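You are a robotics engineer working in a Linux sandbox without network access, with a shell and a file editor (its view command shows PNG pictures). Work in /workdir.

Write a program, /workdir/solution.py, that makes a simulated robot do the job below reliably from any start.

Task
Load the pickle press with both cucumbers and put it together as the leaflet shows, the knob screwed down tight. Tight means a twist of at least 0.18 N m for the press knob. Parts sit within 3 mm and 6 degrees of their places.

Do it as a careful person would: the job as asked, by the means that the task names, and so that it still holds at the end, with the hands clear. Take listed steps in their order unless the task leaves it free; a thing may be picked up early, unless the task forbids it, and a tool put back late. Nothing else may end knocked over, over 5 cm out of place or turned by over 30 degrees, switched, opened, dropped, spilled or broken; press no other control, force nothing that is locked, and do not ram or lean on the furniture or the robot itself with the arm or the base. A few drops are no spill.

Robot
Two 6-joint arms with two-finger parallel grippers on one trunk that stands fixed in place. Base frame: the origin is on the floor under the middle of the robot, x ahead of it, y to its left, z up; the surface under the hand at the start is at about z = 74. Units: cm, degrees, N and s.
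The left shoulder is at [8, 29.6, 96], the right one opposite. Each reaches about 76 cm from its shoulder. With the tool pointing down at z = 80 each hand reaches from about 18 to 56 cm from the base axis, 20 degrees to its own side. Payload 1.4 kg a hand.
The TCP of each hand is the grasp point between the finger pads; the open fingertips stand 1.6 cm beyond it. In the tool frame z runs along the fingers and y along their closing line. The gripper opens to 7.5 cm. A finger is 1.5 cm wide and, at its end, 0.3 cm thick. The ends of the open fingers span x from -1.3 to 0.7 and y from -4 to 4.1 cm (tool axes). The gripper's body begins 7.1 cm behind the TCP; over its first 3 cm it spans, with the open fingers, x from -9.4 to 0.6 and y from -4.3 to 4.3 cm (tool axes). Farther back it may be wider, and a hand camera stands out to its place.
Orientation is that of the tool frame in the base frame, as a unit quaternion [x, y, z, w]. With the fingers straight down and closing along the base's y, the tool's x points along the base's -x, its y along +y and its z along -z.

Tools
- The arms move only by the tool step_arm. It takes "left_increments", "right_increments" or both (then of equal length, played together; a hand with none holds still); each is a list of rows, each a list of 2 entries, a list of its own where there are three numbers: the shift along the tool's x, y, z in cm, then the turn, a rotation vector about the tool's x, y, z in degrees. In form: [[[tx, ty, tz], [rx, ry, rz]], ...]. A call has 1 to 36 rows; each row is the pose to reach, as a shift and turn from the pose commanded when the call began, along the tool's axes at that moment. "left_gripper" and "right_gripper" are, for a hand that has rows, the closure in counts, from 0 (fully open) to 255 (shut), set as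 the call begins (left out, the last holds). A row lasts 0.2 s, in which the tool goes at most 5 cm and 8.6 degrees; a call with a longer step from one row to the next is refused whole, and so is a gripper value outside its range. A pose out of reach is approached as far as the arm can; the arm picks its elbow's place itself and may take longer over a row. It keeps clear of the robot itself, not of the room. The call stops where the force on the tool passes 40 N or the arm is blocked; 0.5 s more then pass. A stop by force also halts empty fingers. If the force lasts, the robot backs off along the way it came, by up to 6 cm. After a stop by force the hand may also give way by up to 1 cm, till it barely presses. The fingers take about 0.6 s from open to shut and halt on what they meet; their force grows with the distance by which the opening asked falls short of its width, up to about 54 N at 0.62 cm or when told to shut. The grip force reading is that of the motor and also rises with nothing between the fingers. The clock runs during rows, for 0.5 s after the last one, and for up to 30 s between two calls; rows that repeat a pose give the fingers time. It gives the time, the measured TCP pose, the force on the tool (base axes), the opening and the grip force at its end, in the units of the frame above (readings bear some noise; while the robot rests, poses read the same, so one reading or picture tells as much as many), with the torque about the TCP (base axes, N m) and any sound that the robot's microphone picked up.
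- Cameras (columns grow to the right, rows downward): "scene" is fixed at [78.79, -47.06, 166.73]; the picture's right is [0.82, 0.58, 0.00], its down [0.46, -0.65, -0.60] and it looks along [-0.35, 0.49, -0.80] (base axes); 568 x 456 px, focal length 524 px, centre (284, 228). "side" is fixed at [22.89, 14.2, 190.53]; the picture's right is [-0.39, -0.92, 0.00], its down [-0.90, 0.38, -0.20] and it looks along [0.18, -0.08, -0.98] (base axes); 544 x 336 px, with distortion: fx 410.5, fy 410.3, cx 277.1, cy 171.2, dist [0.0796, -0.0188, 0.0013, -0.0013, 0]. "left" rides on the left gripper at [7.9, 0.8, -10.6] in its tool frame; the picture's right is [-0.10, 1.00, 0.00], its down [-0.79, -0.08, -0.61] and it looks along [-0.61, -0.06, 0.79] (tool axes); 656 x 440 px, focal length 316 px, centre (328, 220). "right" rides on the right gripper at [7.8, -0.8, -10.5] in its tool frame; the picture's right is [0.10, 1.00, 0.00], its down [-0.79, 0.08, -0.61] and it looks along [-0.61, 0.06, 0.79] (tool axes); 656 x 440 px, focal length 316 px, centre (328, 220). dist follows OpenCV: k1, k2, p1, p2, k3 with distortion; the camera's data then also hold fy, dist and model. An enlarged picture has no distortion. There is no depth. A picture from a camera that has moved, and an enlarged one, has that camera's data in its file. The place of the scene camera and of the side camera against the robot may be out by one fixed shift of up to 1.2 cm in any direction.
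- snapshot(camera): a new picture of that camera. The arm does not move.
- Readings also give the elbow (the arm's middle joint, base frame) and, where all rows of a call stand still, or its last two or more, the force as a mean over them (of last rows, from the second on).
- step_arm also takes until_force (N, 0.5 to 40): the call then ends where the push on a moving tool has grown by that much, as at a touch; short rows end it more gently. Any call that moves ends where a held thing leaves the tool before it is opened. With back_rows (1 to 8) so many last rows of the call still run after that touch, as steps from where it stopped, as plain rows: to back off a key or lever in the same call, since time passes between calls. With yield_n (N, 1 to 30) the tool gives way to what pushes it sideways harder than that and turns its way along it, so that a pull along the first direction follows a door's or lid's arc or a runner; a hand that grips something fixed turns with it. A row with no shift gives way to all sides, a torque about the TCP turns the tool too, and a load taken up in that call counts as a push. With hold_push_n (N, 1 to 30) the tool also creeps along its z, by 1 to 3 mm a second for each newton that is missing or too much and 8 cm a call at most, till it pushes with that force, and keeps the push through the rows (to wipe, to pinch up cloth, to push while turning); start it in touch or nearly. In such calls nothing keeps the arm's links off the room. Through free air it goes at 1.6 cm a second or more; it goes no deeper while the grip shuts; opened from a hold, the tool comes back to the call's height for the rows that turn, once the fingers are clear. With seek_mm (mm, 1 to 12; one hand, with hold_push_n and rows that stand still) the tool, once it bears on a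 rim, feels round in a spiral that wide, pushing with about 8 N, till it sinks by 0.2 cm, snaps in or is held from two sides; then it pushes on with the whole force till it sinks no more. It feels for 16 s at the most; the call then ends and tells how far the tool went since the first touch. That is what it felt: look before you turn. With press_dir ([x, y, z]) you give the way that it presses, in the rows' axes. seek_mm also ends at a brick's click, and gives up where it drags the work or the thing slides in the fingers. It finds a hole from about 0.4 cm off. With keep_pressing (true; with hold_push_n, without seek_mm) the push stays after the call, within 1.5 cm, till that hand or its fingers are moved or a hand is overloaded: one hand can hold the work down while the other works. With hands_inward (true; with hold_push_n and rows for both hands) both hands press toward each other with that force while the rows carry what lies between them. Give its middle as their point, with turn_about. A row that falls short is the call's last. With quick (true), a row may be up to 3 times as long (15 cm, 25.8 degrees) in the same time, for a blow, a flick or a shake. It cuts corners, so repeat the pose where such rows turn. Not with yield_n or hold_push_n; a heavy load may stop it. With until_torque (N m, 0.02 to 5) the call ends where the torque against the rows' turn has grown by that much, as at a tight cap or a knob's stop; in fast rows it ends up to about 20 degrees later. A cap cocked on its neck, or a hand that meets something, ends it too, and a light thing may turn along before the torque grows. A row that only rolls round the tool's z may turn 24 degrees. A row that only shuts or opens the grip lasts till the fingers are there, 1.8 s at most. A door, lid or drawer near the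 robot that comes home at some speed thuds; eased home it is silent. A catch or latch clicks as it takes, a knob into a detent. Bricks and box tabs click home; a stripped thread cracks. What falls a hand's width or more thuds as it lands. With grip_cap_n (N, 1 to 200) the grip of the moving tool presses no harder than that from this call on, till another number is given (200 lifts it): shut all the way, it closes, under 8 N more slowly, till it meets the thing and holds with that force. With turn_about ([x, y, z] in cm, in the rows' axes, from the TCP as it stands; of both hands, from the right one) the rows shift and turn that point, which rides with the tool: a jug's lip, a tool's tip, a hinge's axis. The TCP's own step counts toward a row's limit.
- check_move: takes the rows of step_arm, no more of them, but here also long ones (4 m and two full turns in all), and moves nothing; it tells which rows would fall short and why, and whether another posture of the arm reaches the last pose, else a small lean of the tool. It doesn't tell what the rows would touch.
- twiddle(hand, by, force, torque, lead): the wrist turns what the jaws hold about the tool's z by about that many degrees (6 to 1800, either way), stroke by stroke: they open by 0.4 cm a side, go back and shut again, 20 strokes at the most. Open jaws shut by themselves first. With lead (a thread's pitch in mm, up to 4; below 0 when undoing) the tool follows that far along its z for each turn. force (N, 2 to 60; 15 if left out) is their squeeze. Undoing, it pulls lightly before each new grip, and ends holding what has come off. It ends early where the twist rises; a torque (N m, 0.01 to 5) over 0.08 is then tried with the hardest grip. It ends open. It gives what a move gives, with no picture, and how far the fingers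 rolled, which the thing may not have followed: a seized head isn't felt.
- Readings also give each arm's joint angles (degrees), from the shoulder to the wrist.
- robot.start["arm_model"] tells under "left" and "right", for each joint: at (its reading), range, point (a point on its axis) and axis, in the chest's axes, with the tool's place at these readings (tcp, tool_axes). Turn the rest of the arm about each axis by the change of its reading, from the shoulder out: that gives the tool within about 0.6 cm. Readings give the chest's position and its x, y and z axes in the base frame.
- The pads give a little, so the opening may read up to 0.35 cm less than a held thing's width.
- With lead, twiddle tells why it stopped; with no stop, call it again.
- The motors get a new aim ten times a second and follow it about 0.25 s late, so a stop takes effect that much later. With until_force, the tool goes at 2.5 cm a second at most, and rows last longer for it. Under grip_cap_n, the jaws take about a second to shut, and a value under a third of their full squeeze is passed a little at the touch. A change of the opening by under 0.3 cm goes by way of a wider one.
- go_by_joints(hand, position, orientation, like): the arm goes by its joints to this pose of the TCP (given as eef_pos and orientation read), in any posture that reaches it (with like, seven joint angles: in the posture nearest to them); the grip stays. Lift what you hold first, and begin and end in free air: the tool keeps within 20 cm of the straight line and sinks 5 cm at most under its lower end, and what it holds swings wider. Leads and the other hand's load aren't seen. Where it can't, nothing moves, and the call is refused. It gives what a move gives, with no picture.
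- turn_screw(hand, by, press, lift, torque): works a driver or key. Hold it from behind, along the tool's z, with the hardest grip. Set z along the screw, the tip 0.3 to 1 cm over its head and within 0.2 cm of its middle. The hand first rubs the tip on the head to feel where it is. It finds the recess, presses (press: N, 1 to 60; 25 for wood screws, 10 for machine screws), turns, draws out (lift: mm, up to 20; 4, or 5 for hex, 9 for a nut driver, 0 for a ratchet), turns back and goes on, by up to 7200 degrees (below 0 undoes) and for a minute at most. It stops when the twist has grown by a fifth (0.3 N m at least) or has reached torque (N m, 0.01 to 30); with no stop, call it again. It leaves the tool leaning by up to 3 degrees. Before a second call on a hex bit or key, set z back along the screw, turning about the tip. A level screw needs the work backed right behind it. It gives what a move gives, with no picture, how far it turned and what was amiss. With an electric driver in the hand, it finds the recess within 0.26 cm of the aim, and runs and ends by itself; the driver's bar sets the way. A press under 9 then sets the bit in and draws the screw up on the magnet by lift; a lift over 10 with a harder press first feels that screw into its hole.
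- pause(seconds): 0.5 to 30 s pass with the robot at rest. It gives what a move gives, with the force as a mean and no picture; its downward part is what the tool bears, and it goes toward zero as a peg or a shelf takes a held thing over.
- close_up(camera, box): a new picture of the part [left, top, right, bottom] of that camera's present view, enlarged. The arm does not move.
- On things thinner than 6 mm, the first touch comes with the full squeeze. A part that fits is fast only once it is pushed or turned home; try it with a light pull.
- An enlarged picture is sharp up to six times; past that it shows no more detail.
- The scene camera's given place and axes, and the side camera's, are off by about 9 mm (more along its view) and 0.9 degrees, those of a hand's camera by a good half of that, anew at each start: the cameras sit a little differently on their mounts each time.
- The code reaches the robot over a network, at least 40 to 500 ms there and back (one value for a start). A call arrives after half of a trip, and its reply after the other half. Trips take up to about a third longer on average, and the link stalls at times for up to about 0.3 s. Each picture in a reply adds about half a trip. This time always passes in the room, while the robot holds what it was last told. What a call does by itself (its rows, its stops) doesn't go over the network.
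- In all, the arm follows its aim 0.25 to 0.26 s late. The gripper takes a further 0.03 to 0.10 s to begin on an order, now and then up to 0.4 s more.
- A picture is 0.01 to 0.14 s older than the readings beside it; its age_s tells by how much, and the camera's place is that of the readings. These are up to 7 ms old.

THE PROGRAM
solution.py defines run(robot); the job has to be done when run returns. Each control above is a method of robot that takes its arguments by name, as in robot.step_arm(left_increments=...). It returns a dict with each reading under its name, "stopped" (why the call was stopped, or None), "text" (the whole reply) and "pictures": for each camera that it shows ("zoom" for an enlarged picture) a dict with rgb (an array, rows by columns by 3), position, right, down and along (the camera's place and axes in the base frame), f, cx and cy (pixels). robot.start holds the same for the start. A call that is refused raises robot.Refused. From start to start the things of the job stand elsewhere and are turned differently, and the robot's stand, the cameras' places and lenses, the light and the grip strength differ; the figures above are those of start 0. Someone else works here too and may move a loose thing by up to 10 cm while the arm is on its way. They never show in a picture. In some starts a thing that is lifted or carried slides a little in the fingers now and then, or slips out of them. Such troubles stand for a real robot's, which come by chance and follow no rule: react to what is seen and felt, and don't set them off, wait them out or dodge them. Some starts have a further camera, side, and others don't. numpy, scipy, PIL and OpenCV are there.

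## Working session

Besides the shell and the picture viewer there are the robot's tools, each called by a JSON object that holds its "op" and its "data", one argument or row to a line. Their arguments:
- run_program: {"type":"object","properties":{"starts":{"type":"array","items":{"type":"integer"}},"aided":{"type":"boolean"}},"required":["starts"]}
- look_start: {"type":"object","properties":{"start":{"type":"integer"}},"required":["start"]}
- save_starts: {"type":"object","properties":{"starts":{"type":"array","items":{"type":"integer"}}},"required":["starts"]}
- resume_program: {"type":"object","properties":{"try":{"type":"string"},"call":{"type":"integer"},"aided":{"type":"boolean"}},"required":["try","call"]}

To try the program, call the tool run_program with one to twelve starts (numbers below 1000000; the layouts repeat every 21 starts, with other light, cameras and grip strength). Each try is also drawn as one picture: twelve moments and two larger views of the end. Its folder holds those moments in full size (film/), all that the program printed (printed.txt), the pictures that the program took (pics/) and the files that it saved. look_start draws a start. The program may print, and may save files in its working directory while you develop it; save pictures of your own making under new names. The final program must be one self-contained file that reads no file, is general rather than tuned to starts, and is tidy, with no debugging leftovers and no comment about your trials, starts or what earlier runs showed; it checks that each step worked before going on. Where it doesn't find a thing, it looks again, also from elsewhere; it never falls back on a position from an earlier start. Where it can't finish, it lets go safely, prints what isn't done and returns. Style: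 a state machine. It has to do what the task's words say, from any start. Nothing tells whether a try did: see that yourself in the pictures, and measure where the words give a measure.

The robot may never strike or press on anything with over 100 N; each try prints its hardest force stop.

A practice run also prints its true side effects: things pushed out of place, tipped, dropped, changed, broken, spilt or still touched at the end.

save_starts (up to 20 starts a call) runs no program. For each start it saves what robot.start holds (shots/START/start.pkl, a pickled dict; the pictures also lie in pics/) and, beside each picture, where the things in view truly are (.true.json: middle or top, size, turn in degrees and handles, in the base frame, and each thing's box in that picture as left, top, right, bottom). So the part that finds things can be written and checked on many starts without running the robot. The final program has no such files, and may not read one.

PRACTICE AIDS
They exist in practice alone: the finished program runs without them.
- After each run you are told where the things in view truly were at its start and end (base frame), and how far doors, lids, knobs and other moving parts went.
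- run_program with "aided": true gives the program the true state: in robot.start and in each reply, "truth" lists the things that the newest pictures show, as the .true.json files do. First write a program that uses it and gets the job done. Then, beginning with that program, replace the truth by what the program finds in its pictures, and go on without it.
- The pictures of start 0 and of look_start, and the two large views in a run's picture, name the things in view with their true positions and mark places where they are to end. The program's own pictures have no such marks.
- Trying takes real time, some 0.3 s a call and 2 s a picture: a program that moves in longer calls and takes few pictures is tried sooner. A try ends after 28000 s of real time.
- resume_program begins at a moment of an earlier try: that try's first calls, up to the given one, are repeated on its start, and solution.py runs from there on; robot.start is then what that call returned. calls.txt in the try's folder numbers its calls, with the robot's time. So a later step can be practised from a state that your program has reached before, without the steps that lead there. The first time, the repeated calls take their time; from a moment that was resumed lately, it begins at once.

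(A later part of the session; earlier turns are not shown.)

```bash
cd /workdir && cat src/g_parts.py src/h_eyes.py
```

```text
# ---------------------------------------------------------------- the parts, and searching for them

class Part:
    """A thing of the job: what it looks like, how it is gripped, and where it was last seen."""

    def __init__(self, name, outline, half_size, faces, period, colour, colour_spread, grip, seat, foot=0.0):
        self.name, self.own_outline = name, outline
        self.half_size = np.array(half_size, float)
        self.faces = faces                  # heights at which all of its footprint shows its colour
        self.period = period                # the turn after which it looks the same; 0 if round
        self.colour, self.colour_spread = np.array(colour), np.array(colour_spread)
        self.width, self.grip_height, self.force = grip
        self.seat = pose(seat)              # its place in the tub's frame
        self.foot = foot                    # height of its origin over what it rests on
        self.frame = None
        self.mark = None
        self.handled = False
        self.fitted = False
        self.in_tub = False
        self.entry = 7.95 if name == "lid" else 10.0
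        self.least_score = dict(tub=0.08, sleeve=0.08, knob=0.42, plate=0.28, lid=0.2).get(name, 0.15)

    def outline(self, eye):
        return self.own_outline(eye)

    def points(self, frame=None):
        return apply(self.frame if frame is None else frame, self.outline(np.array([20.0, 15.0, 30.0]))[:, :3])

    def turns(self, step, span=180.0):
        """Turns about the vertical that are worth telling apart, the smallest first."""
        turns = np.arange(-90, 90, step)
        return sorted((t for t in turns if abs(t) <= span and -self.period / 2 <= t < self.period / 2), key=abs) or [0]


class Tub(Part):
    """The tub, together with all that has been put into it."""

    def __init__(self):
        super().__init__("tub", None, (9.5, 6.75), [0.3, 5.7], 180, (-0.15, -0.19, -0.1), (0.06, 0.07, 0.2),
                         (1.2, 7.6, 40), (0, 0, 0))
        self.contents = {}

    def rim(self):
        corner = circle(1.1, 24)[0]
        sides = [rectangle(D["tub_l"] - inset, D["tub_w"] - inset, 1.0)[0] for inset in (0, D["tub_t"])]
        corners = corner + np.sign(corner) * [D["tub_l"] - 1.3, D["tub_w"] - 1.3, 0]
        return apply(self.frame, np.vstack([corners] + sides) + D["tub_h"] * UP)

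    def post(self):
        return apply(self.frame, np.vstack([circle(D["post_r"], 10)[0] + z * UP for z in (7, 8, 9, D["post_h"])]))

    def outline(self, eye):
        inside = self.contents

        def of(name, beyond):
            seat = inside[name].seat
            rows = inside[name].outline(apply(inv(seat), eye))
            rows[:, :9] = (rows[:, :9].reshape(-1, 3) @ seat[:3, :3].T).reshape(-1, 9)
            rows[:, :3] += seat[:3, 3]
            return rows[np.linalg.norm(rows[:, :2], axis=1) > beyond]

        if "knob" in inside:
            return of("lid", 3.0)
        if "lid" in inside:
            return np.vstack([of("lid", 3.0), post_outline(eye, 8.8, PALE)])
        if "sleeve" in inside:
            return np.vstack([wall_outline(eye), of("sleeve", 1.0)])
        if "plate" in inside:
            return np.vstack([wall_outline(eye), post_outline(eye, 6.0)])
        return np.vstack([wall_outline(eye), post_outline(eye, 4.0)]) if inside else tub_outline(eye)


def make_parts():
    white, white_spread = (-0.1, -0.09, 0.2), (0.06, 0.07, 0.25)
    cucumbers = [Part(name, cucumber_outline, (7.8, 1.3), [0.3], 180, (0.2, -0.66, -0.73), (0.15, 0.3, 0.4),
                      (2.6, 0.3, 22), (0, y, 1.7), foot=1.3)
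                 for name, y in (("first cucumber", 3.2), ("second cucumber", -3.2))]
    return [Tub(), *cucumbers,
            Part("plate", plate_outline, (8.7, 5.95), [0.4], 180, white, white_spread, (2.6, 1.9, 40), (0, 0, 2.93)),
            Part("sleeve", sleeve_outline, (1.2, 1.2), [1.6], 0, (-0.27, -0.95, -0.05), (0.12, 0.22, 0.4),
                 (2.4, 2.0, 30), (0, 0, 5.73)),
            Part("lid", lid_outline, (9.7, 6.95), [0.8], 180, (-1.2, -0.32, 0.05), (0.25, 0.2, 0.4),
                 (4.0, 1.95, 45), (0, 0, 5.35)),
            Part("knob", knob_outline, (2.3, 2.3), [3.0], 60, white, white_spread, (5.0, 2.3, 40), (0, 0, 8.53))]


MAP_STEP = 0.4
MAP_CELLS = np.stack(np.meshgrid(np.arange(14, 82, MAP_STEP), np.arange(-62, 74, MAP_STEP), indexing="ij"), axis=-1)


def likeness(view, z, colour, spread):
    """A map of the table, as seen at the height z: how like the colour each cell is, and which cells show."""
    pixels = view.project(np.dstack([MAP_CELLS, np.full(MAP_CELLS.shape[:2], z)]))
    shown = view.shows(pixels)
    r, g, b = (np.log(sample(plane, pixels) + 0.03) for plane in view.planes)
    distance = (np.dstack([g - r, b - g, np.maximum(r, g)]) - colour) / spread
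    return (np.exp(-0.5 * np.sum(distance ** 2, axis=2)) * shown).astype(np.float32), shown


def colour_spots(view, part, count=5):
    """Patches of the part's colour, size and shape in the picture, as (how clear, pose)."""
    z = TABLE_Z + 0.2 + part.foot
    alike, shown = np.min([likeness(view, z + face, part.colour, part.colour_spread) for face in part.faces], axis=0)
    extent = np.ceil((norm(part.half_size) + 3) / MAP_STEP)
    offsets = np.moveaxis(np.mgrid[-extent:extent + 1, -extent:extent + 1], 0, -1) * MAP_STEP
    turns = part.turns(10) if part.period == 180 else [0]
    responses = []
    for turn in turns:
        beyond = np.max(np.abs(offsets @ rot_z(turn)[:2, :2]) - part.half_size, axis=2)
        inner, outer = beyond < 0, (beyond > 0.8) & (beyond < 2.2)
        responses.append(cv2.filter2D(alike, -1, inner / inner.sum() - outer / outer.sum())
                         / (0.4 + 0.6 * cv2.filter2D(shown, -1, inner / inner.sum())))
    response, best_turn = np.max(responses, axis=0), np.argmax(responses, axis=0)
    spots = []
    while len(spots) < count and response.max() > 0.15:
        cell = np.unravel_index(response.argmax(), response.shape)
        spot = pose([*MAP_CELLS[cell], z], rot_z(turns[best_turn[cell]]))
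        spots.append((response[cell], spot))
        local = (MAP_CELLS - MAP_CELLS[cell]) @ spot[:2, :2]
        response[np.all(np.abs(local) < part.half_size + 1.0, axis=2)] = 0
    return spots


def fit_near(view, part, guess, sigma, span=1.2, turn=6.0):
    """Fit a part that lies within about span cm and turn degrees of the guess."""
    turns = part.turns(10) if part.period < 180 else part.turns(3, turn)
    _, frame = sweep(view, part.outline, guess, span, max(0.2, span / 6), turns)
    frame = refine([view], part.outline, frame, sigma, 0.4 + 0.6 * sigma[2]).frame
    frame = nudged(guess, difference(frame, guess) * [1, 1, sigma[2] > 0.2, 0, 0, 1]) if sigma[2] < 0.5 else frame
    fits = [refine([view], part.outline, start, sigma, 0.3 + 0.2 * sigma[2]) for start in (frame, guess)]
    return max(fits, key=Fit.merit)


def search(view, part, sigma):
    """Fits of the part anywhere on the table, as (score, fit)."""
    found = []
    for clearness, spot in colour_spots(view, part):
        fit = fit_near(view, part, spot, sigma, 2.4 if part.period == 180 else 1.2, 12.0)
        contrast, _ = sweep(view, part.outline, fit.frame, 0, 0.25, [0])
        if fit.good():
            found.append((clearness * contrast * fit.match * fit.in_view, fit))
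    return sorted(found, key=lambda entry: -entry[0])


# ---------------------------------------------------------------- looking

RESTING = np.array([1.0, 1.0, 0.25, 0.5, 0.5, 5.0])
ON_TABLE = np.array([1.0, 1.0, 0.1, 0.3, 0.3, 5.0])
ANYHOW = np.array([2.0, 2.0, 2.0, 4.0, 4.0, 6.0])
IN_HAND = np.array([0.3, 0.3, 0.3, 1.5, 1.5, 3.0])
FINGER_GAUGE = np.array([-0.09, 0.0, 0.12])


class Eyes:
    """Takes pictures, finds the parts in them, and lets each sighting better the arms' calibration."""

    def __init__(self, link):
        self.link, self.arms = link, link.arms
        self.calibration = Calibration(self.arms.values())
        self.gains, self.shifts = {}, {}

    def view_of(self, camera, picture, gain=None):
        own = self.arms.get(camera)
        frame = shifted(camera_frame(picture), self.shifts.get(camera, 0))
        if own:
            own.note_joints(own.chain.inverse(frame @ inv(own.given_mount)))
            frame = own.frame @ own.mount
        view = View(picture, frame, gain)
        view.camera, view.posture = camera, own and (own.joints, own.play)
        self.gains[camera] = view.gain
        for arm in self.arms.values():
            for body in arm.bodies()[:5 if arm is own else None]:
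                view.hide(body, 0.08 if arm is own else 0.3)
        note_view(view)
        return view

    def refresh(self, view):
        """Bring a hand camera's view up to the newest calibration."""
        if view.posture:
            arm = self.arms[view.camera]
            view.frame = arm.model(*view.posture) @ arm.mount

    def align(self, view, parts):
        """Shift a fixed camera's view so that it agrees with the hand cameras about the wide parts."""
        shifts = []
        for part in parts:
            found = search(view, part, 1.6 * RESTING) if part.mark is not None else []
            if found and found[0][0] > part.least_score:
                shifts.append((self.calibration.marks[part.mark][1] - found[0][1].frame)[:3, 3])
        shifts = [shift for shift in shifts if norm(shift) < 10]
        if shifts:
            self.shifts[view.camera] = self.shifts.get(view.camera, 0) + np.median(shifts, axis=0)
            view.frame = shifted(view.frame, np.median(shifts, axis=0))

    def snapshot(self, camera):
        return self.view_of(camera, self.link.call("snapshot", camera=camera)["pictures"][camera])

    def close_up(self, arm, points, margin):
        """An enlarged picture from the arm's camera of these points and margin cm around them."""
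        lens = self.link.start["pictures"][arm.side]
        size = np.array(lens["rgb"].shape[1::-1])
        local = apply(inv(arm.frame @ arm.mount), points)
        depth = np.maximum(local[:, 2:], 2.0)
        pixels = local[:, :2] / depth * lens["f"] + [lens["cx"], lens["cy"]]
        pad = margin * lens["f"] / depth
        low, high = np.clip((pixels - pad).min(axis=0), 0, size), np.clip((pixels + pad).max(axis=0), 0, size)
        half = size * max(np.max((high - low) / size), 0.22) / 2
        middle = np.clip((low + high) / 2, half, size - half)
        box = np.r_[middle - half, middle + half].round().astype(int).tolist()
        picture = self.link.call("close_up", camera=arm.side, box=box)["pictures"]["zoom"]
        return self.view_of(arm.side, picture, self.gains[arm.side])

    def find_mount(self, arm):
        """Find how the camera sits on the hand from where it sees the fingers."""
        picture = self.link.call("snapshot", camera=arm.side)["pictures"][arm.side]
        gain = self.view_of(arm.side, picture).gain
        views = [View(shot, arm.given_mount, gain) for shot in (picture, self.link.start["pictures"][arm.side])]
        rows = finger_outline(arm.opening)
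        rows[:, :3] += FINGER_GAUGE
        _, guess = max((sweep(views[0], lambda eye: rows, pose([0, 0, z]), 1.2, 0.15, [0]) for z in (-0.8, 0, 0.8)),
                       key=lambda entry: entry[0])
        fit = refine(views, lambda eye: rows, guess, [0.6, 0.6, 0.6, 0.4, 0.4, 0.4], 0.4)
        note_fit("fingers", views[0], lambda eye: rows, fit)
        if fit.good(0.4):
            arm.mount = inv(fit.frame) @ arm.given_mount

    def survey(self, arm, parts):
        """A picture of the table from the arm's camera; the wide parts in it calibrate the arm.

        As long as nothing is known of the arm, its wrist may be pitched by several degrees either way.
        """
        if arm.mount is arm.given_mount:
            self.find_mount(arm)
        view = self.snapshot(arm.side)
        parts = [part for part in parts[::-1] if part.half_size[1] > 5]

        def spot(part, pitch):
            arm.errors[3] = pitch
            self.refresh(view)
            return next(iter(search(view, part, ANYHOW)), (0, None))

        if not self.calibration.count(arm):
            scores = {pitch: sum(spot(part, pitch)[0] for part in parts) for pitch in (0, -4, 4)}
            arm.errors[3] = max(scores, key=scores.get)
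        for part in parts:
            score, fit = spot(part, arm.errors[3])
            if score > part.least_score:
                close = self.close_up(arm, part.points(fit.frame), 1.5)
                fit = refine([close], part.outline, fit.frame, ANYHOW, 0.3)
                note_fit(part.name, close, part.outline, fit)
                self.learn(close, part, fit.frame)
        return view

    def learn(self, view, part, frame):
        """Enter a hand camera's sighting of a wide, resting part into the calibration."""
        arm = self.arms[view.camera]
        fit = refine([view], part.outline, frame, ANYHOW / 2, 0.15)
        if not fit.good(0.65, 0.6):
            return
        if part.mark is None:
            on_tray = part.name != "tub" and not part.handled
            part.mark = self.calibration.new_mark(fit.frame, TABLE_Z + TRAY_FLOOR * on_tray)
        note("   learn", view.camera, part.name, difference(fit.frame, self.calibration.marks[part.mark][1]).round(2), fit.spread.round(2))
        self.calibration.add(part.mark, arm, view.posture, arm.mount @ inv(view.frame) @ fit.frame, fit.spread)
        self.refresh(view)

    def sight(self, arm, part, cover=None, others=(), study=False):
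        """Find a resting part from where the arm stands, also if it has been shifted; tells whether it was found.

        cover gives the points of a held thing that is in the way, others the places of look-alikes.
        """
        sigma = ON_TABLE if part.name == "tub" or part.foot else RESTING
        guess = part.frame
        for again in (False, True):
            view = self.close_up(arm, part.points(guess), 1.8)
            if cover is not None:
                view.hide(cover, 0.15)
            fit = fit_near(view, part, guess, sigma)
            if fit.match < 0.75:
                fit = max(fit, fit_near(view, part, guess, 2 * RESTING, 3.0, 12.0), key=Fit.merit)
            note_fit(part.name, view, part.outline, fit)
            step = difference(fit.frame, part.frame)
            if fit.good(0.6, 0.15 if norm(step[:2]) < 0.6 else 0.35):
                if norm(step[:2]) > 0.6 or abs(step[5]) > 1.5:
                    part.mark, part.handled = None, True
                in_camera = inv(view.frame) @ fit.frame
                if study or part.mark is not None:
                    self.learn(view, part, fit.frame)
                part.frame = levelled(view.frame @ in_camera)
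                note("  sight", part.name, fs(part.frame), "truth", tr(part.name.split()[-1]))
                return True
            if again:
                break
            view = self.snapshot(arm.side)
            if cover is not None:
                view.hide(cover, 0.15)
            guess = find_shifted(view, part, sigma, others)
            if guess is None:
                break
        return False

    def in_hand(self, arm, part, held):
        """The held part's pose in the tool frame, as its hand's camera shows it; None if it doesn't."""
        guess = arm.frame @ held
        view = self.close_up(arm, part.points(guess), 1.0)
        rough = refine([view], part.outline, guess, IN_HAND, 0.5).frame
        starts = [guess] + [shifted(rough, depth * unit(rough[:3, 3] - view.eye)) for depth in (0, -0.3, 0.3)]
        fit = max((refine([view], part.outline, start, IN_HAND, 0.15) for start in starts), key=lambda fit: fit.match)
        note_fit("held " + part.name, view, part.outline, fit)
        note("  in hand", difference(fit.frame, guess).round(2), "truth", tr(part.name.split()[-1]))
        return arm.mount @ inv(view.frame) @ fit.frame if fit.good(0.55, 0.15) else None


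def find_shifted(view, part, sigma, others=()):
    """Where a part has got to within a hand's width of its last place; None if the view doesn't show it."""
    fits = [fit for score, fit in search(view, part, sigma) if score > part.least_score]
    if part.name == "tub":
        _, guess = sweep(view, part.outline, part.frame, 11, 0.5, part.turns(5, 30))
        fits.append(fit_near(view, part, guess, sigma))
    fits = [fit for fit in fits if fit.good(0.6, 0.35) and norm((fit.frame - part.frame)[:2, 3]) < 16
            and all(norm((fit.frame - other)[:2, 3]) > 2 for other in others)]
    if not fits:
        return None
    frame = max(fits, key=Fit.merit).frame
    turn = wrap(yaw_of(frame) - yaw_of(part.frame), part.period or 1e-3)
    return pose(frame[:3, 3], rot_z(yaw_of(part.frame) + turn))


def likely_places(views, part):
    """Places at which the views show the part, the best attested first."""
    groups = []
    for view in sorted(views, key=lambda view: not view.posture):
        for score, fit in search(view, part, RESTING * (1 if view.posture else 1.6)):
            if score > part.least_score:
                reach = 2.0 if view.posture else 2.6
                group = next((g for g in groups if norm((g[1] - fit.frame)[:2, 3]) < reach), None)
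                if group is None:
                    groups.append([score, levelled(fit.frame)])
                else:
                    group[0] += score
    note("  places", part.name, [(round(g[0], 2), fs(g[1])) for g in sorted(groups, key=lambda g: -g[0])], tr(part.name.split()[-1]))
    return [frame for _, frame in sorted(groups, key=lambda group: -group[0])]


def bare_table(views):
    """A map of the cells that most of the views show as bare table."""
    votes, count = 0, 0
    for view in views:
        alike, shown = likeness(view, TABLE_Z, (-0.27, -0.38, -0.15), (0.075, 0.11, 0.45))
        weight = shown * (1.0 if view.posture else 0.4)
        votes, count = votes + weight * (alike > 0.3), count + weight
    return cv2.medianBlur((votes > 0.45 * count).astype(np.uint8), 5) > 0
```

```bash
cd /workdir && cat src/i_plan.py src/j_moves.py dev/debug.py dev/ed.py dev/lib.py resume.sh last.sh
```

```text
# ---------------------------------------------------------------- planning

PAD = np.array([0.0, 0.0, 0.75])
TRAVEL_Z = TABLE_Z + 17.0
LOOK_BACK = 10.0
SIGHT_ANGLE = 18.0
CHOCK_PLACE = 3.9    # how far from a cucumber's middle the tray's chocks stand beside it
BEAM_EDGE = np.array([17.0, 86.5])
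HAND_CORNERS = np.vstack(hand_pieces(FULL_OPENING))


@lru_cache(maxsize=None)
def hand_faces(opening):
    pieces = hand_pieces(opening)
    return [ConvexHull(piece).equations for piece in [np.vstack(pieces[:2]), np.vstack(pieces[2:4])] + pieces[4:]]


def clearance(frame, opening, points):
    """The least gap between the hand at this pose and any of the points."""
    local = apply(inv(frame), points)
    return min(np.max(local @ faces[:, :3].T + faces[:, 3], axis=1).min() for faces in hand_faces(round(opening, 1)))


def backed(frame, distance):
    return frame @ pose([0, 0, -distance])


def raised(frame, z=TRAVEL_Z):
    return shifted(frame, UP * max(z - frame[2, 3], 0.0))


def beam_gap(frame):
    """How far the hand stays in front of or above the beam that carries the arms."""
    return np.max(apply(frame, HAND_CORNERS)[:, ::2] - BEAM_EDGE, axis=1).min()


def strain(arm, *frames):
    """How awkward the worst of these poses is for the arm; infinite if one is out of reach."""
    worst = 0.0
    for frame in frames:
        joints = arm.joints_for(frame, rounds=1)
        room = arm.chain.room(joints)
        if room < 2.0 or (frame[0, 3] < 38 and beam_gap(arm.chain.forward(joints)) < 1.0):
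            return np.inf
        worst = max(worst, (max(12 - room, 0) / 7) ** 2 + ((joints[4] - 90) / 45) ** 2 + (joints[5] / 110) ** 2)
    return worst


def crowding(gap, wanted):
    return 5 * max(1 - gap / wanted, 0) ** 2 if gap > -0.1 else np.inf


def wide_opening(part):
    return min(part.width + (2.4 if not part.foot else 1.0 if part.in_tub else 1.8), FULL_OPENING)


def holds(arm, part):
    """Ways to hold the part, as (cost, pose of the part in the tool frame)."""
    outward = bearing(part.frame[:3, 3] - arm.chain.base) - yaw_of(part.frame)
    if part.foot:
        headings, offsets = (0, 180), (-5.2, -4.5, 1.9, 2.6, 3.1, 3.9, 4.7, 5.4)
    else:
        headings, offsets = range(0, 360, 60) if part.name == "knob" else outward + np.arange(-80, 81, 20), (0,)
    leans = (0, -7, 7) if part.foot and part.in_tub else (0,)
    for heading, offset, tilt, lean in product(headings, offsets, range(0, 56, 5), leans):
        on_chock = part.foot and not part.handled and abs(abs(offset - 0.55 + tilt / 70) - CHOCK_PLACE) < 1.1
        if abs(wrap(heading - outward)) < 105 and not on_chock:
            grip = pose(offset * rot_z(heading)[:, 0] + part.grip_height * UP, tool_axes(heading, tilt))
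            yield (tilt / 30) ** 2 + (offset / 6) ** 2, pose(PAD) @ inv(pose(rotation=rot([lean, 0, 0])) @ grip)


def tilt_of(held):
    """Angle between the fingers and the upright axis of the part they hold."""
    return 180 - lean_of(held)


def pick_options(arms, part, obstacles):
    """Workable ways to pick the part up, as (cost, arm, pose of the part in the tool frame), the best first."""
    options = []
    for arm in arms:
        for cost, held in holds(arm, part) if arm.reach_to(part.frame[:3, 3]) < 76 else ():
            tool = part.frame @ inv(held)
            cost += strain(arm, tool, raised(tool, TRAVEL_Z - 3), backed(tool, LOOK_BACK), backed(tool, 5))
            if cost < np.inf:
                gap = min(clearance(backed(tool, back), wide_opening(part), obstacles) for back in (0, 3, 6, LOOK_BACK))
                options.append((cost + crowding(gap, 0.6 if part.in_tub else 1.2), arm, held))
    return sorted((option for option in options if option[0] < np.inf), key=lambda option: option[0])


def placements(arm, part, held, target):
    """Poses of the held part that amount to the target."""
    if part.period == 180:
        rolls = (0, -4, 4, -7, 7, -9.5, 9.5) if part.foot else (0,)
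        return [target @ pose([0, -part.foot * np.radians(roll), 0], rot([roll, 0, 0]) @ rot_z(turn))
                for turn in (0, 180) for roll in rolls]
    on_post = part.name == "knob" and target[2, 3] > TABLE_Z + 5
    outward = bearing(target[:3, 3] - arm.chain.base) + 90 - bearing((target @ inv(held))[:3, 1])
    return [target @ pose(rotation=rot_z(outward + turn)) for turn in ((90,) if on_post else (0, -35, 35))]


def best_placement(arm, part, held, target, obstacles):
    """The easiest way to put the held part at the target, as (cost, pose relative to the target)."""
    best = (np.inf, None)
    for frame in placements(arm, part, held, target):
        tool = frame @ inv(held)
        cost = strain(arm, tool, raised(tool, TRAVEL_Z - 2)) + (lean_of(frame) / 12) ** 2
        if cost < best[0]:
            cost += crowding(clearance(tool, part.width + 0.4, obstacles), 0.65)
            best = min(best, (cost, inv(target) @ frame), key=lambda entry: entry[0])
    return best


def plan_carry(options, part, target, obstacles, most_tilt=60):
    """The pick option that best suits a target, as (cost, arm, pose in the tool frame); the cost may be infinite."""
    best = (np.inf, None, None)
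    for cost, arm, held in options:
        if cost < best[0] and tilt_of(held) <= most_tilt + 0.1:
            cost += best_placement(arm, part, held, target, obstacles)[0]
            best = min(best, (cost, arm, held), key=lambda entry: entry[0])
    return best


def looking_pose(arm, point, distance, heading, tilt):
    """A tool pose from which the camera sees the point, that far off, clear of the fingers."""
    sight = rot([0, -SIGHT_ANGLE, 0]) @ [0, 0, distance]
    return pose(point, tool_axes(heading, tilt)) @ pose(-arm.mount[:3, 3] - sight)


def looks(arm, point, distance, swing, tilt):
    """Reachable poses from which to look at the point, those nearest to the wish first."""
    outward, options = bearing(point - arm.chain.base), []
    for more, turn, lean in product((0, 6, 12, 20, 30), (0, -20, 20, -40, 40, -60, 60), range(0, 51, 10)):
        frame = looking_pose(arm, point, distance + more, outward + swing + turn, lean)
        if frame[2, 3] > TRAVEL_Z - 1:
            options.append((more / 8 + (turn / 50) ** 2 + ((lean - tilt) / 15) ** 2 + strain(arm, frame), frame))
    return [frame for cost, frame in sorted(options, key=lambda option: option[0]) if cost < np.inf]


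def footprint(part, frame, margin=0.0):
    """The cells of the table's map that a part covers."""
    return np.all(np.abs((MAP_CELLS - frame[:2, 3]) @ frame[:2, :2]) < part.half_size + margin, axis=2)


def free_spots(free, parts, part, turn=0.0):
    """A map of the gap, in cm, that the part would have round it at each cell of the table."""
    for other in parts:
        if other is not part and not other.fitted:
            free = free & ~footprint(other, other.frame, 1.5 if other.period < 180 or other.name == "tub" else 0.0)
    gaps = cv2.distanceTransform(np.pad(free, 1).astype(np.uint8), cv2.DIST_L2, 5)[1:-1, 1:-1] * MAP_STEP
    middle = pose([*MAP_CELLS[32, 32], 0], rot_z(yaw_of(part.frame) + turn))
    return cv2.erode(gaps, footprint(part, middle)[:65, :65].astype(np.uint8), borderValue=0)


# ---------------------------------------------------------------- moving about

def route(arm, goal):
    """The rows to a pose: straight if it is close by, else up, across and down."""
    start = arm.frame
    step = difference(goal, start)
    if norm(step[:2]) < 3.0 and norm(step[3:]) < 12.0:
        return arm.line_path(start, goal, 8.0)
    up, over = (highest(arm, end) for end in (start, goal))
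    path = arm.line_path(start, up, 9.0) if up[2, 3] > start[2, 3] + 0.5 else []
    path += arm.swing_path(path[-1] if path else arm.joints, arm.joints_for(over))
    if over[2, 3] > goal[2, 3] + 0.05:
        path += arm.line_path(over, goal, 7.0)
    return path


def travel(arm, goal):
    arm.follow(route(arm, goal))


def look_at(arm, point, distance, swing=0.0, tilt=0.0, avoid=None):
    """Bring the arm's camera to see the point, with the hand well away from the points in avoid."""
    frames = (frame for frame in looks(arm, point, distance, swing, tilt)
              if avoid is None or clearance(frame, FULL_OPENING, avoid) > 7)
    for frame in islice(frames, 12):
        path = route(arm, frame)
        if arm.can_follow(path):
            arm.follow(path)
            return
    raise Trouble(f"the {arm.side} hand has nowhere to look from")


def highest(arm, frame):
    """The pose at travelling height over this one; at the end of the arm's reach it is drawn in a little."""
    inward = unit((arm.chain.base - frame[:3, 3]) * [1, 1, 0])
    for draw in range(0, 9):
        above = nudged(raised(frame), np.r_[0.5 * draw * inward, 1.5 * draw * np.cross(UP, inward)])
        if arm.chain.room(arm.joints_for(above)) > 0.5:
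            return above if frame[2, 3] < TRAVEL_Z else frame
    return frame


def rise(arm):
    """Draw the fingers up along what lies between them, then go on to travelling height."""
    start = arm.frame
    if start[2, 3] < TRAVEL_Z - 3.0:
        clear = shifted(start, 3.0 * (UP - start[2, 1] * start[:3, 1]))
        arm.line_to(clear, 3.0, free=False)
        arm.line_to(highest(arm, clear), 8.0, clear)


def own_side(arm, position, heading, tilt):
    """A pose given for the left arm, mirrored for the right one."""
    return pose(np.array(position) * [1, arm.sign, 1], tool_axes(arm.sign * heading, tilt))


def park(arm):
    goal = own_side(arm, (26, 42, 98), 30, 3)
    if norm(difference(goal, arm.frame)[:3]) > 3:
        travel(arm, goal)

# ---- development only
import pickle, time
np.set_printoptions(suppress=True, linewidth=200)
DEV = dict(calls=0, truth={}, clock=0, log=None, pics=0, reply=None)
def count_call(): DEV["calls"] += 1
def keep_truth(r):
    DEV["clock"] = r.get("clock", DEV["clock"])
    if "clock" in r: DEV["reply"] = r
    extra = [l for l in r["text"].split("\n") if "sound" in l.lower() or "heard" in l.lower()]
    if extra: note("SOUND", extra)
    cs = [t for t in r.get("truth") or [] if t["name"] == "cucumber"]
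    if len(cs) == 2: DEV["truth"]["cucumbers"] = cs
    for t in r.get("truth") or []:
        n = t["name"] if "tray" in t["name"] else t["name"].split()[-1]
        if n != "cucumber": DEV["truth"][n] = t
def tpose(t):
    return pose(t["centre"] if t["name"] == "cucumber" else t["centre"][:2] + [t["foot_top_z"][0]], rot_z(t["yaw"]))
def tr(n):
    t = DEV["truth"].get("cucumbers" if n == "cucumber" else n)
    return None if t is None else [(x["centre"], x["yaw"], x["tilt"], x["foot_top_z"][0]) for x in (t if isinstance(t, list) else [t])]
def fs(T): return f"{T[:3,3].round(2)} y{yaw_of(T):.1f} l{lean_of(T):.1f}"
def note(*a):
    if DEV["log"] is None: DEV["log"] = open("notes.txt", "w")
    print(DEV["calls"], f"{DEV['clock']:.0f}s", *a, file=DEV["log"], flush=True)
def note_fit(tag, view, outline, fit):
    im = view.rgb[:, :, ::-1].copy()
    if outline is not None:
        px = projected_outline(view, outline, fit.frame)[2]
        for u, s in zip(px, view.shows(px)):
            if np.abs(u).max() < 5000: cv2.circle(im, tuple((u * 8).round().astype(int)), 8, (255, 0, 255) if s else (255, 128, 0), -1, cv2.LINE_AA, 3)
        note("  fit", tag, fs(fit.frame), f"m{fit.match:.2f} v{fit.in_view:.2f}", fit.spread.round(2))
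    DEV["pics"] += 1
    cv2.imwrite(f"v{DEV['calls']:04d}_{DEV['pics']:03d}_{tag.replace(' ', '_')}.jpg", im)
def note_view(view):
    with open("views.pkl", "ab") as f:
        pickle.dump(dict(call=DEV["calls"], camera=view.camera, posture=view.posture, frame=view.frame, f=view.f, centre=view.centre, gain=view.gain, hidden=cv2.imencode(".png", view.hidden)[1], jpg=cv2.imencode(".jpg", view.rgb, [1, 97])[1], truth=dict(DEV["truth"])), f)
def rel(n):
    t = DEV["truth"].get("cucumbers" if n == "cucumber" else n)
    if t is None or "tub" not in DEV["truth"]: return None
    return [fs(inv(tpose(DEV["truth"]["tub"])) @ tpose(x)) + f" t{x['tilt']}" for x in (t if isinstance(t, list) else [t])]
class _P(pickle.Pickler):
    def persistent_id(self, o):
        if o is DEV.get("robot") and o is not None: return "robot"
        if callable(o) and globals().get(getattr(o, "__name__", "")) is o: return "g:" + o.__name__
class _U(pickle.Unpickler):
    def persistent_load(self, p): return DEV["robot"] if p == "robot" else globals()[p[2:]]
def _flat(o, seen):
    return o
def keep_state(job, state):
    DEV["robot"] = job.link.robot
    start = job.link.start
    job.link.start = dict(start, pictures={k: dict(v, rgb=np.zeros(v["rgb"].shape[:2] + (0,), np.uint8)) for k, v in start["pictures"].items()})
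    try:
        with open(f"s{DEV['calls']:04d}_{state.__name__}.pkl", "wb") as f: _P(f).dump((job, state.__name__, DEV["calls"], DEV["truth"]))
    except Exception as e: note("no state", e)
    job.link.start = start
def load_state(robot, blob):
    import io, base64, zlib
    DEV["robot"] = robot
    job, name, DEV["calls"], DEV["truth"] = _U(io.BytesIO(zlib.decompress(base64.b64decode(blob)))).load()
    return job, name
_load_state = load_state
def load_state(robot, blob):
    job, name = _load_state(robot, blob)
    for old, new in zip(job.parts, make_parts()):
        for k, v in vars(new).items():
            if k not in ("frame", "mark", "handled", "fitted", "contents") or not hasattr(old, k): setattr(old, k, v)
    return job, name
def sub(p,*pairs):
    p='/workdir/src/'+p+'.py' if '/' not in p else p
    s=open(p).read()
    for a,b in pairs:
        assert a in s,(p,a)
        s=s.replace(a,b)
    open(p,'w').write(s)
def cut(p,a,b,new):
    p='/workdir/src/'+p+'.py' if '/' not in p else p
    s=open(p).read(); i=s.index(a); j=s.index(b,i) if b else len(s); open(p,'w').write(s[:i]+new+s[j:])
import glob as _g
for _f in sorted(_g.glob('/workdir/src/[a-y]_*.py')): exec(compile(open(_f).read(),_f,'exec'))
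import pickle,glob,json,time,sys
from mont import mont
np.set_printoptions(suppress=True,linewidth=200)
from an0 import loadrun,img,camT,rpose,rq,Kin
def draw(view,outline,frame,im=None,col=(255,0,255)):
    if im is None: im=view.rgb[:,:,::-1].copy()
    pts,ch,px,n=projected_outline(view,outline,frame)
    for u,s in zip(px,view.shows(px)):
        if np.abs(u).max()<5000: cv2.circle(im,tuple((u*8).round().astype(int)),8,col if s else (128,128,128),-1,cv2.LINE_AA,3)
    return im
def tpose(t):
    n=t['name'].split()[-1]
    return pose(t['centre'] if n=='cucumber' else t['centre'][:2]+[t['foot_top_z'][0]],rot_z(t['yaw']))
exec(open('/workdir/dev/debug.py').read())
def note(*a): print(*a)
def note_fit(*a): pass
def note_view(*a): pass
def loadviews(d):
    out={}
    with open(d+'/views.pkl','rb') as f:
        while True:
            try: e=pickle.load(f)
            except EOFError: break
            out[e['call']]=e
    return out
def mkview(e):
    v=View(dict(rgb=cv2.imdecode(e['jpg'],1),f=e['f'],cx=e['centre'][0]+.5,cy=e['centre'][1]+.5),e['frame'],e['gain'])
    v.hidden=cv2.imdecode(e['hidden'],0);v.camera=e['camera'];v.posture=e['posture'];v.truth=e['truth'];return v
def loadstate(f):
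    DEV['robot']='R'
    return _U(open(f,'rb')).load()[0]
def loadstate(f):
    DEV['robot']='R'
    job=_U(open(f,'rb')).load()[0]
    for old, new in zip(job.parts, make_parts()):
        for k, v in vars(new).items():
            if k not in ("frame", "mark", "handled", "fitted", "contents") or not hasattr(old, k): setattr(old, k, v)
    return job
#!/bin/bash
# usage: resume.sh state.pkl [test file defining test(job, name)]
cd /workdir; ./build.sh $2 >/dev/null
python3 - "$1" "$2" >> solution.py <<'F'
import sys,zlib,base64
print("BLOB=%r"%base64.b64encode(zlib.compress(open(sys.argv[1],'rb').read())))
print("def run(robot):\n    job,name=load_state(robot,BLOB)\n    "+("test(job,name)" if sys.argv[2] else "job.run(getattr(job,name))"))
F
python3 -m py_compile solution.py; ls -la solution.py
#!/bin/bash
ls -d /workdir/runs/* | tail -1
```

```bash
cd /workdir; for s in 3 7 9; do echo == $s; grep -E "STATE|TROUBLE|plan |STOP" runs/027_start$s/notes.txt | grep -vE "regrip|tighten|deliver|lift|choose_step" | cut -c1-150; done
```

```text
== 3
0 0s STATE survey None None
26 59s STATE approach tub None
26 59s   plan left tilt 20 [2.6 0.  7.9] [30.8 12.8 74. ] y81.8 l0.0
32 101s STATE grasp tub left
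39 114s STATE set_down tub left
46 130s STATE study_tub tub left
72 178s STATE approach first cucumber left
72 178s   plan left tilt 20 [ 5.2  0.  -0.8] False
77 189s STATE grasp first cucumber left
84 204s STATE load first cucumber left
87 210s TROUBLE the tub is not where it was
87 210s STATE recover first cucumber left
89 212s STATE load first cucumber left
92 214s TROUBLE the tub is not where it was
92 214s STATE recover first cucumber left
94 217s STATE load first cucumber left
97 219s TROUBLE the tub is not where it was
97 219s STATE recover first cucumber left
99 221s STATE set_down first cucumber left
106 239s STATE approach first cucumber left
106 239s   plan left tilt 5 [2.6 0.  0.8] False
111 248s STATE grasp first cucumber left
118 263s STATE load first cucumber left
131 291s STATE check first cucumber left
135 295s STATE approach second cucumber left
135 295s   plan left tilt 25 [ 5.   0.  -1.3] False
140 306s STATE grasp second cucumber left
147 322s STATE load second cucumber left
159 347s STATE check second cucumber left
163 352s STATE approach plate left
163 352s   plan left tilt 10 [0.3 0.  2.6] False
168 362s STATE grasp plate left
171 369s TROUBLE the fingers did not close on the plate
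== 7
0 0s STATE survey None None
25 46s STATE approach tub None
25 46s   plan left tilt 15 [2.  0.  8.1] [28.4 -2.8 74. ] y-83.1 l0.0
31 87s STATE grasp tub left
38 99s STATE set_down tub left
45 114s STATE study_tub tub left
71 157s STATE approach first cucumber left
71 157s   plan left tilt 20 [ 5.2  0.  -0.8] False
76 168s STATE grasp first cucumber left
83 182s STATE load first cucumber left
97 210s STATE check first cucumber left
101 213s STATE approach second cucumber left
101 213s   plan left tilt 30 [-4.4  0.   3.6] False
106 224s STATE grasp second cucumber left
113 239s STATE load second cucumber left
125 263s STATE check second cucumber left
129 267s STATE approach plate left
129 267s   plan left tilt 10 [0.3 0.  2.6] False
134 277s STATE grasp plate left
141 290s STATE mount plate left
154 316s STATE lower plate left
162 332s STATE check plate left
166 334s STATE approach sleeve left
166 334s   plan left tilt 0 [0.  0.  2.8] False
171 343s STATE grasp sleeve left
178 356s STATE mount sleeve left
186 368s STATE lower sleeve left
194 380s STATE check sleeve left
198 381s STATE approach lid left
198 381s   plan right tilt 20 [0.7 0.  2.6] False
204 397s STATE grasp lid right
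211 410s STATE mount lid right
218 421s TROUBLE the tub is not where it was
218 421s STATE recover lid right
220 423s STATE mount lid right
227 429s STOP None ['left hand out of reach, approached as far as the arm can: row 6 (row 6: the arm would meet the other arm; short by 2.1 cm and 3.0
229 431s TROUBLE the left arm stopped short (out of reach)
229 431s STATE recover lid right
231 432s STATE mount lid right
240 441s STOP None ['left hand out of reach, approached as far as the arm can: row 6 (row 6: the arm would meet the other arm; short by 1.8 cm and 3.0
242 442s TROUBLE the left arm stopped short (out of reach)
242 442s STATE recover lid right
244 443s STATE set_down lid right
251 461s STATE approach lid right
251 461s   plan right tilt 0 [0.  0.  2.7] False
257 473s STATE grasp lid right
268 492s STATE mount lid right
285 526s STATE lower lid right
293 536s STATE check lid right
297 538s STATE approach knob right
297 538s   plan right tilt 20 [0.8 0.  2.9] [ 41.6 -35.2  74. ] y1.5 l0.0
302 548s STATE grasp knob right
305 553s TROUBLE the fingers did not close on the knob
== 9
0 0s STATE survey None None
29 56s STATE approach tub None
29 56s   plan left tilt 5 [0.7 0.  8.3] [32.   0.4 74. ] y-92.8 l0.0
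35 97s STATE grasp tub left
42 109s STATE set_down tub left
49 123s STATE study_tub tub left
75 168s STATE approach first cucumber left
75 168s   plan left tilt 25 [ 5.   0.  -1.3] False
80 180s STATE grasp first cucumber left
87 193s STATE load first cucumber left
99 218s STATE check first cucumber left
103 222s STATE approach second cucumber left
103 222s   plan left tilt 30 [-4.4  0.   3.6] False
108 233s STATE grasp second cucumber left
115 248s STATE load second cucumber left
130 278s STATE check second cucumber left
134 282s STATE approach plate left
134 282s   plan left tilt 5 [0.2 0.  2.6] False
139 292s STATE grasp plate left
146 306s STATE mount plate left
165 339s STATE lower plate left
173 354s STATE check plate left
177 357s STATE approach sleeve left
177 357s   plan right tilt 10 [0.3 0.  2.7] False
183 372s STATE grasp sleeve right
190 385s STATE mount sleeve right
198 398s STATE lower sleeve right
206 411s STATE check sleeve right
210 414s STATE approach lid right
210 414s   plan left tilt 30 [1.  0.  2.4] False
216 430s STATE grasp lid left
223 442s STATE mount lid left
233 465s STATE mount lid left
239 473s TROUBLE the tub is not where it was
239 473s STATE recover lid left
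241 475s STATE mount lid left
252 493s STATE lower lid left
260 505s STATE check lid left
264 509s STATE approach knob left
264 509s   plan right tilt 40 [1.5 0.  2.5] [ 40.8 -39.2  74. ] y-3.6 l0.0
268 522s STATE approach knob right
268 522s   plan right tilt 40 [1.5 0.  2.5] [ 40.8 -39.2  74. ] y-16.2 l0.0
273 532s STATE grasp knob right
280 544s STATE set_down knob right
287 560s STATE approach knob right
287 560s   plan right tilt 0 [0. 0. 3.] False
292 568s STATE grasp knob right
299 580s STATE mount knob right
309 600s STATE start_thread knob right
451 922s STATE finish knob right
```

```bash
cd /workdir && for s in 2 3 6 7 9 11; do echo == $s; grep -E "CHECK|RELATIVE|FINAL|SLID" runs/027_start$s/notes.txt | cut -c1-330; done
```

```text
== 2
80 173s   CHECK first cucumber [0.02 3.14 1.7 ] y0.5 l0.0 ['[ 9.87 33.59  1.7 ] y-17.0 l0.0 t11', '[0.02 3.11 1.7 ] y1.0 l0.0 t11']
110 231s   CHECK second cucumber [ 0.26 -3.39  1.66] y-0.4 l0.0 ['[ 0.37 -3.33  1.7 ] y0.0 l0.0 t11', '[-0.07  3.31  1.7 ] y2.0 l0.0 t11']
128 264s   RELATIVE plate old [ 0.05 -0.07 12.65] y0.1 l0.4 new [-0.08  0.05 12.59] y0.2 l0.4 both [-0.1  -0.07 12.71] y0.2 l0.6 ['[ 0.01  0.1  12.6 ] y0.0 l0.0 t1']
145 296s   CHECK plate [ 0.15 -0.04  2.86] y-0.1 l0.0 ['[ 0.1  -0.01  2.9 ] y0.0 l0.0 t0']
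225 462s   CHECK sleeve [-0.06 -0.07  5.89] y-0.0 l0.0 ['[0.  0.  5.7] y85.0 l0.0 t0']
243 496s   RELATIVE lid old [-0.31  0.35 12.48] y0.2 l1.1 new [-0.46  0.47 12.44] y0.3 l1.1 both [-0.43  0.48 12.54] y0.1 l0.8 ['[-0.37  0.43 12.4 ] y1.0 l0.0 t1']
260 525s   CHECK lid [ 0.02 -0.01  5.36] y-0.0 l0.0 ['[ 0.1  -0.01  5.4 ] y0.0 l0.0 t0']
295 603s   SLID [-0.03  0.04  0.29 -0.7  -0.5  -0.55]
448 947s   FINAL [-0.14 -0.    0.05] ['[0.  0.  8.5] y-177.0 l0.0 t0'] ['[0.  0.  5.4] y1.0 l0.0 t0'] ['[-0.1  0.   5.7] y86.0 l0.0 t0'] ['[0.  0.  2.9] y0.0 l0.0 t0'] ['[ 0.24 -3.4   1.7 ] y0.0 l0.0 t11', '[-0.14  3.3   1.7 ] y2.0 l0.0 t11']
== 3
101 229s   SLID [-0.11 -0.03  0.25 -0.03 -0.96 -0.02]
135 295s   CHECK first cucumber [0.18 3.26 1.7 ] y-0.9 l0.0 ['[-32.86  19.5    1.7 ] y96.0 l0.0 t11', '[-0.19 -3.27  1.7 ] y-1.0 l0.0 t9']
163 352s   CHECK second cucumber [-0.15 -3.7   1.67] y0.7 l0.0 ['[0.16 3.68 1.7 ] y1.0 l0.0 t10', '[-0.13 -3.27  1.7 ] y-1.0 l0.0 t8']
== 6
83 172s   CHECK first cucumber [-0.19  3.36  1.7 ] y0.0 l0.0 ['[ 6.22 35.85  1.7 ] y-6.0 l0.0 t11', '[-0.16  3.42  1.7 ] y0.0 l0.0 t7']
157 304s   CHECK second cucumber [ 0.07 -3.38  1.66] y1.6 l0.0 ['[ 0.07 -3.31  1.7 ] y1.0 l0.0 t11', '[-0.26  3.43  1.7 ] y0.0 l0.0 t7']
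169 326s   SLID [ 0.   -0.03  0.02 -0.27 -0.09 -4.11]
175 336s   RELATIVE plate old [ 0.09 -0.17 12.75] y-0.0 l0.3 new [ 0.2  -0.13 12.97] y-0.3 l0.3 both [ 0.01 -0.07 12.93] y-0.1 l0.7 ['[ 0.   0.  12.9] y0.0 l0.0 t0']
193 367s   CHECK plate [-0.04 -0.05  2.87] y0.4 l0.0 ['[-0.1   0.01  2.9 ] y0.0 l0.0 t0']
224 414s   CHECK sleeve [-0.02  0.01  5.92] y0.0 l0.0 ['[0.  0.  5.8] y146.0 l0.0 t0']
242 445s   RELATIVE lid old [-0.11  0.08 12.72] y0.3 l0.7 new [-0.12  0.01 12.96] y0.2 l0.7 both [-0.18  0.15 12.87] y0.2 l0.6 ['[-0.19  0.11 12.8 ] y0.0 l0.0 t0']
259 472s   CHECK lid [ 0.01 -0.01  5.37] y-0.1 l0.0 ['[-0.09  0.11  5.4 ] y0.0 l0.0 t0']
465 904s   FINAL [ 0.02 -0.05 -0.02] ['[0.  0.  8.5] y-58.0 l0.0 t0'] ['[0.  0.  5.4] y0.0 l0.0 t0'] ['[0.  0.  5.7] y150.0 l0.0 t0'] ['[ 0.  -0.1  2.9] y0.0 l0.0 t0'] ['[ 0.2 -3.4  1.7] y2.0 l0.0 t11', '[-0.2  3.3  1.7] y0.0 l0.0 t11']
== 7
38 99s   SLID [-0.01 -0.1  -0.01  0.48  1.14 -0.17]
40 104s   SLID [-0.09  0.04  0.08 -0.48 -1.24  0.18]
101 213s   CHECK first cucumber [0.2  3.12 1.7 ] y-0.5 l0.0 ['[-45.08  31.63   1.7 ] y86.0 l0.0 t11', '[0.18 3.1  1.7 ] y-1.0 l0.0 t14']
129 267s   CHECK second cucumber [ 0.16 -3.35  1.7 ] y0.4 l0.0 ['[ 0.08 -3.44  1.7 ] y0.0 l0.0 t14', '[0.18 3.1  1.7 ] y-1.0 l0.0 t14']
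148 302s   RELATIVE plate old [-0.08 -0.06 12.66] y0.1 l0.8 new [-0.12 -0.25 12.66] y-0.0 l0.8 both [-0.45 -0.24 12.62] y0.1 l1.0 ['[-0.24 -0.27 12.6 ] y0.0 l0.0 t1']
166 334s   CHECK plate [0.1  0.07 2.83] y-0.2 l0.0 ['[0.  0.  2.9] y-1.0 l0.0 t0']
198 381s   CHECK sleeve [ 0.02 -0.09  5.78] y-0.9 l0.0 ['[-0.01 -0.1   5.7 ] y124.0 l0.0 t0']
226 427s   RELATIVE lid old [ 0.36 -0.3  12.8 ] y179.9 l1.1 new [ 0.39  0.32 12.82] y-177.9 l1.1 both [ 0.36  0.39 12.78] y-177.8 l1.3 ['[ 0.15 -0.42 12.7 ] y180.0 l0.0 t1']
239 436s   RELATIVE lid old [ 0.16  0.15 12.73] y-178.9 l0.9 new [ 0.08 -0.02 12.81] y-179.6 l0.9 both [ 0.02  0.03 12.76] y-179.7 l1.1 ['[-0.16 -0.48 12.6 ] y179.0 l0.0 t1']
276 504s   RELATIVE lid old [ 0.09 -0.05 12.58] y-179.0 l0.9 new [-0.07 -0.48 12.53] y179.8 l0.9 both [-0.12 -0.5  12.74] y-180.0 l0.9 ['[-0.07 -0.6  12.5 ] y179.0 l0.0 t1']
297 538s   CHECK lid [-0.    0.01  5.36] y0.0 l0.0 ['[ 0.1  -0.01  5.4 ] y180.0 l0.0 t0']
== 9
103 222s   CHECK first cucumber [0.02 3.07 1.71] y0.6 l0.0 ['[-57.44  18.42   1.7 ] y88.0 l0.0 t11', '[0.04 3.01 1.7 ] y1.0 l0.0 t10']
134 282s   CHECK second cucumber [-0.17 -2.65  1.7 ] y-0.8 l0.0 ['[-0.11 -2.71  1.7 ] y-1.0 l0.0 t12', '[0.1  3.01 1.7 ] y-0.0 l0.0 t13']
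156 319s   RELATIVE plate old [ 0.07 -0.12 12.51] y0.1 l0.4 new [ 0.23 -0.32 12.47] y-0.0 l0.4 both [-0.15 -0.24 12.47] y0.1 l0.7 ['[ 0.01 -0.3  12.5 ] y-0.0 l0.0 t0']
177 357s   CHECK plate [0.02 0.02 2.87] y-0.1 l0.0 ['[0.  0.  2.9] y-0.0 l0.0 t0']
210 414s   CHECK sleeve [-0.02  0.09  5.8 ] y-0.0 l0.0 ['[0.  0.  5.7] y172.0 l0.0 t0']
229 454s   RELATIVE lid old [-0.5   0.33 12.83] y0.4 l1.1 new [-0.52  0.39 12.83] y0.9 l1.1 both [-0.78  0.19 12.77] y1.6 l1.0 ['[-0.7   0.08 12.8 ] y-0.0 l0.0 t1']
233 465s   SLID [ 0.21 -0.11 -0.13 -0.89  0.5   0.24]
235 467s   SLID [-0.2   0.11  0.13  0.83 -0.51 -0.29]
247 480s   RELATIVE lid old [-0.11 -0.12 12.54] y0.2 l0.8 new [-0.13 -0.19 12.54] y0.4 l0.8 both [-0.38 -0.37 12.4 ] y0.8 l1.3 ['[-0.29 -0.41 12.3 ] y-0.0 l0.0 t1']
264 509s   CHECK lid [0.01 0.02 5.35] y0.1 l0.0 ['[ 0.  -0.1  5.4] y-1.0 l0.0 t0']
280 544s   SLID [-0.27  0.01  0.34  0.62 -1.32  0.46]
460 932s   FINAL [ 0.19 -0.06  0.06] ['[0.  0.  8.5] y-140.0 l0.0 t0'] ['[-0.1  -0.03  5.4 ] y-0.0 l0.0 t0'] ['[-0.1  -0.03  5.7 ] y173.0 l0.0 t0'] ['[-0.1  -0.03  2.9 ] y-0.0 l0.0 t0'] ['[-0.18 -2.65  1.7 ] y-1.0 l0.0 t11', '[-0.03  3.01  1.7 ] y-0.0 l0.0 t11']
== 11
44 113s   SLID [ 0.02  0.08 -0.13 -0.41  1.13  0.61]
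46 119s   SLID [-0.05 -0.06  0.13  0.4  -1.37 -0.48]
104 222s   CHECK first cucumber [0.12 3.02 1.71] y-0.4 l0.0 ['[-36.7  23.1   1.7] y90.0 l0.0 t11', '[0.09 3.01 1.7 ] y0.0 l0.0 t13']
132 276s   CHECK second cucumber [ 0.03 -3.32  1.7 ] y-0.7 l0.0 ['[ 0.03 -3.31  1.7 ] y0.0 l0.0 t14', '[0.09 3.01 1.7 ] y0.0 l0.0 t13']
151 312s   RELATIVE plate old [-0.3  -0.08 12.66] y0.4 l0.5 new [-0.46  0.09 12.68] y0.4 l0.5 both [-0.64 -0.09 12.58] y0.4 l0.8 ['[-0.4  -0.03 12.6 ] y1.0 l0.0 t1']
168 344s   CHECK plate [ 0.07 -0.05  2.89] y0.3 l0.0 ['[ 0.11 -0.09  2.9 ] y1.0 l0.0 t0']
200 399s   CHECK sleeve [-0.03  0.05  5.77] y-0.0 l0.0 ['[-0.1  -0.01  5.7 ] y-26.0 l0.0 t0']
218 433s   RELATIVE lid old [ 0.3   0.09 12.59] y179.7 l0.7 new [ 0.15 -0.11 12.49] y179.2 l0.7 both [ 0.31  0.02 12.66] y179.5 l1.0 ['[ 0.2   0.01 12.4 ] y-180.0 l0.0 t1']
236 463s   CHECK lid [-0.11 -0.08  5.4 ] y0.3 l0.0 ['[0.19 0.11 5.4 ] y-179.0 l0.0 t2']
406 838s   FINAL [ 0.18 -0.07  0.02] ['[0.  0.  8.5] y155.0 l0.0 t0'] ['[0.  0.  5.4] y180.0 l0.0 t0'] ['[0.  0.  5.7] y-29.0 l0.0 t0'] ['[0.  0.  2.9] y1.0 l0.0 t0'] ['[-0.02 -3.28  1.7 ] y-0.0 l0.0 t11', '[0.06 3.08 1.7 ] y-0.0 l0.0 t11']
```

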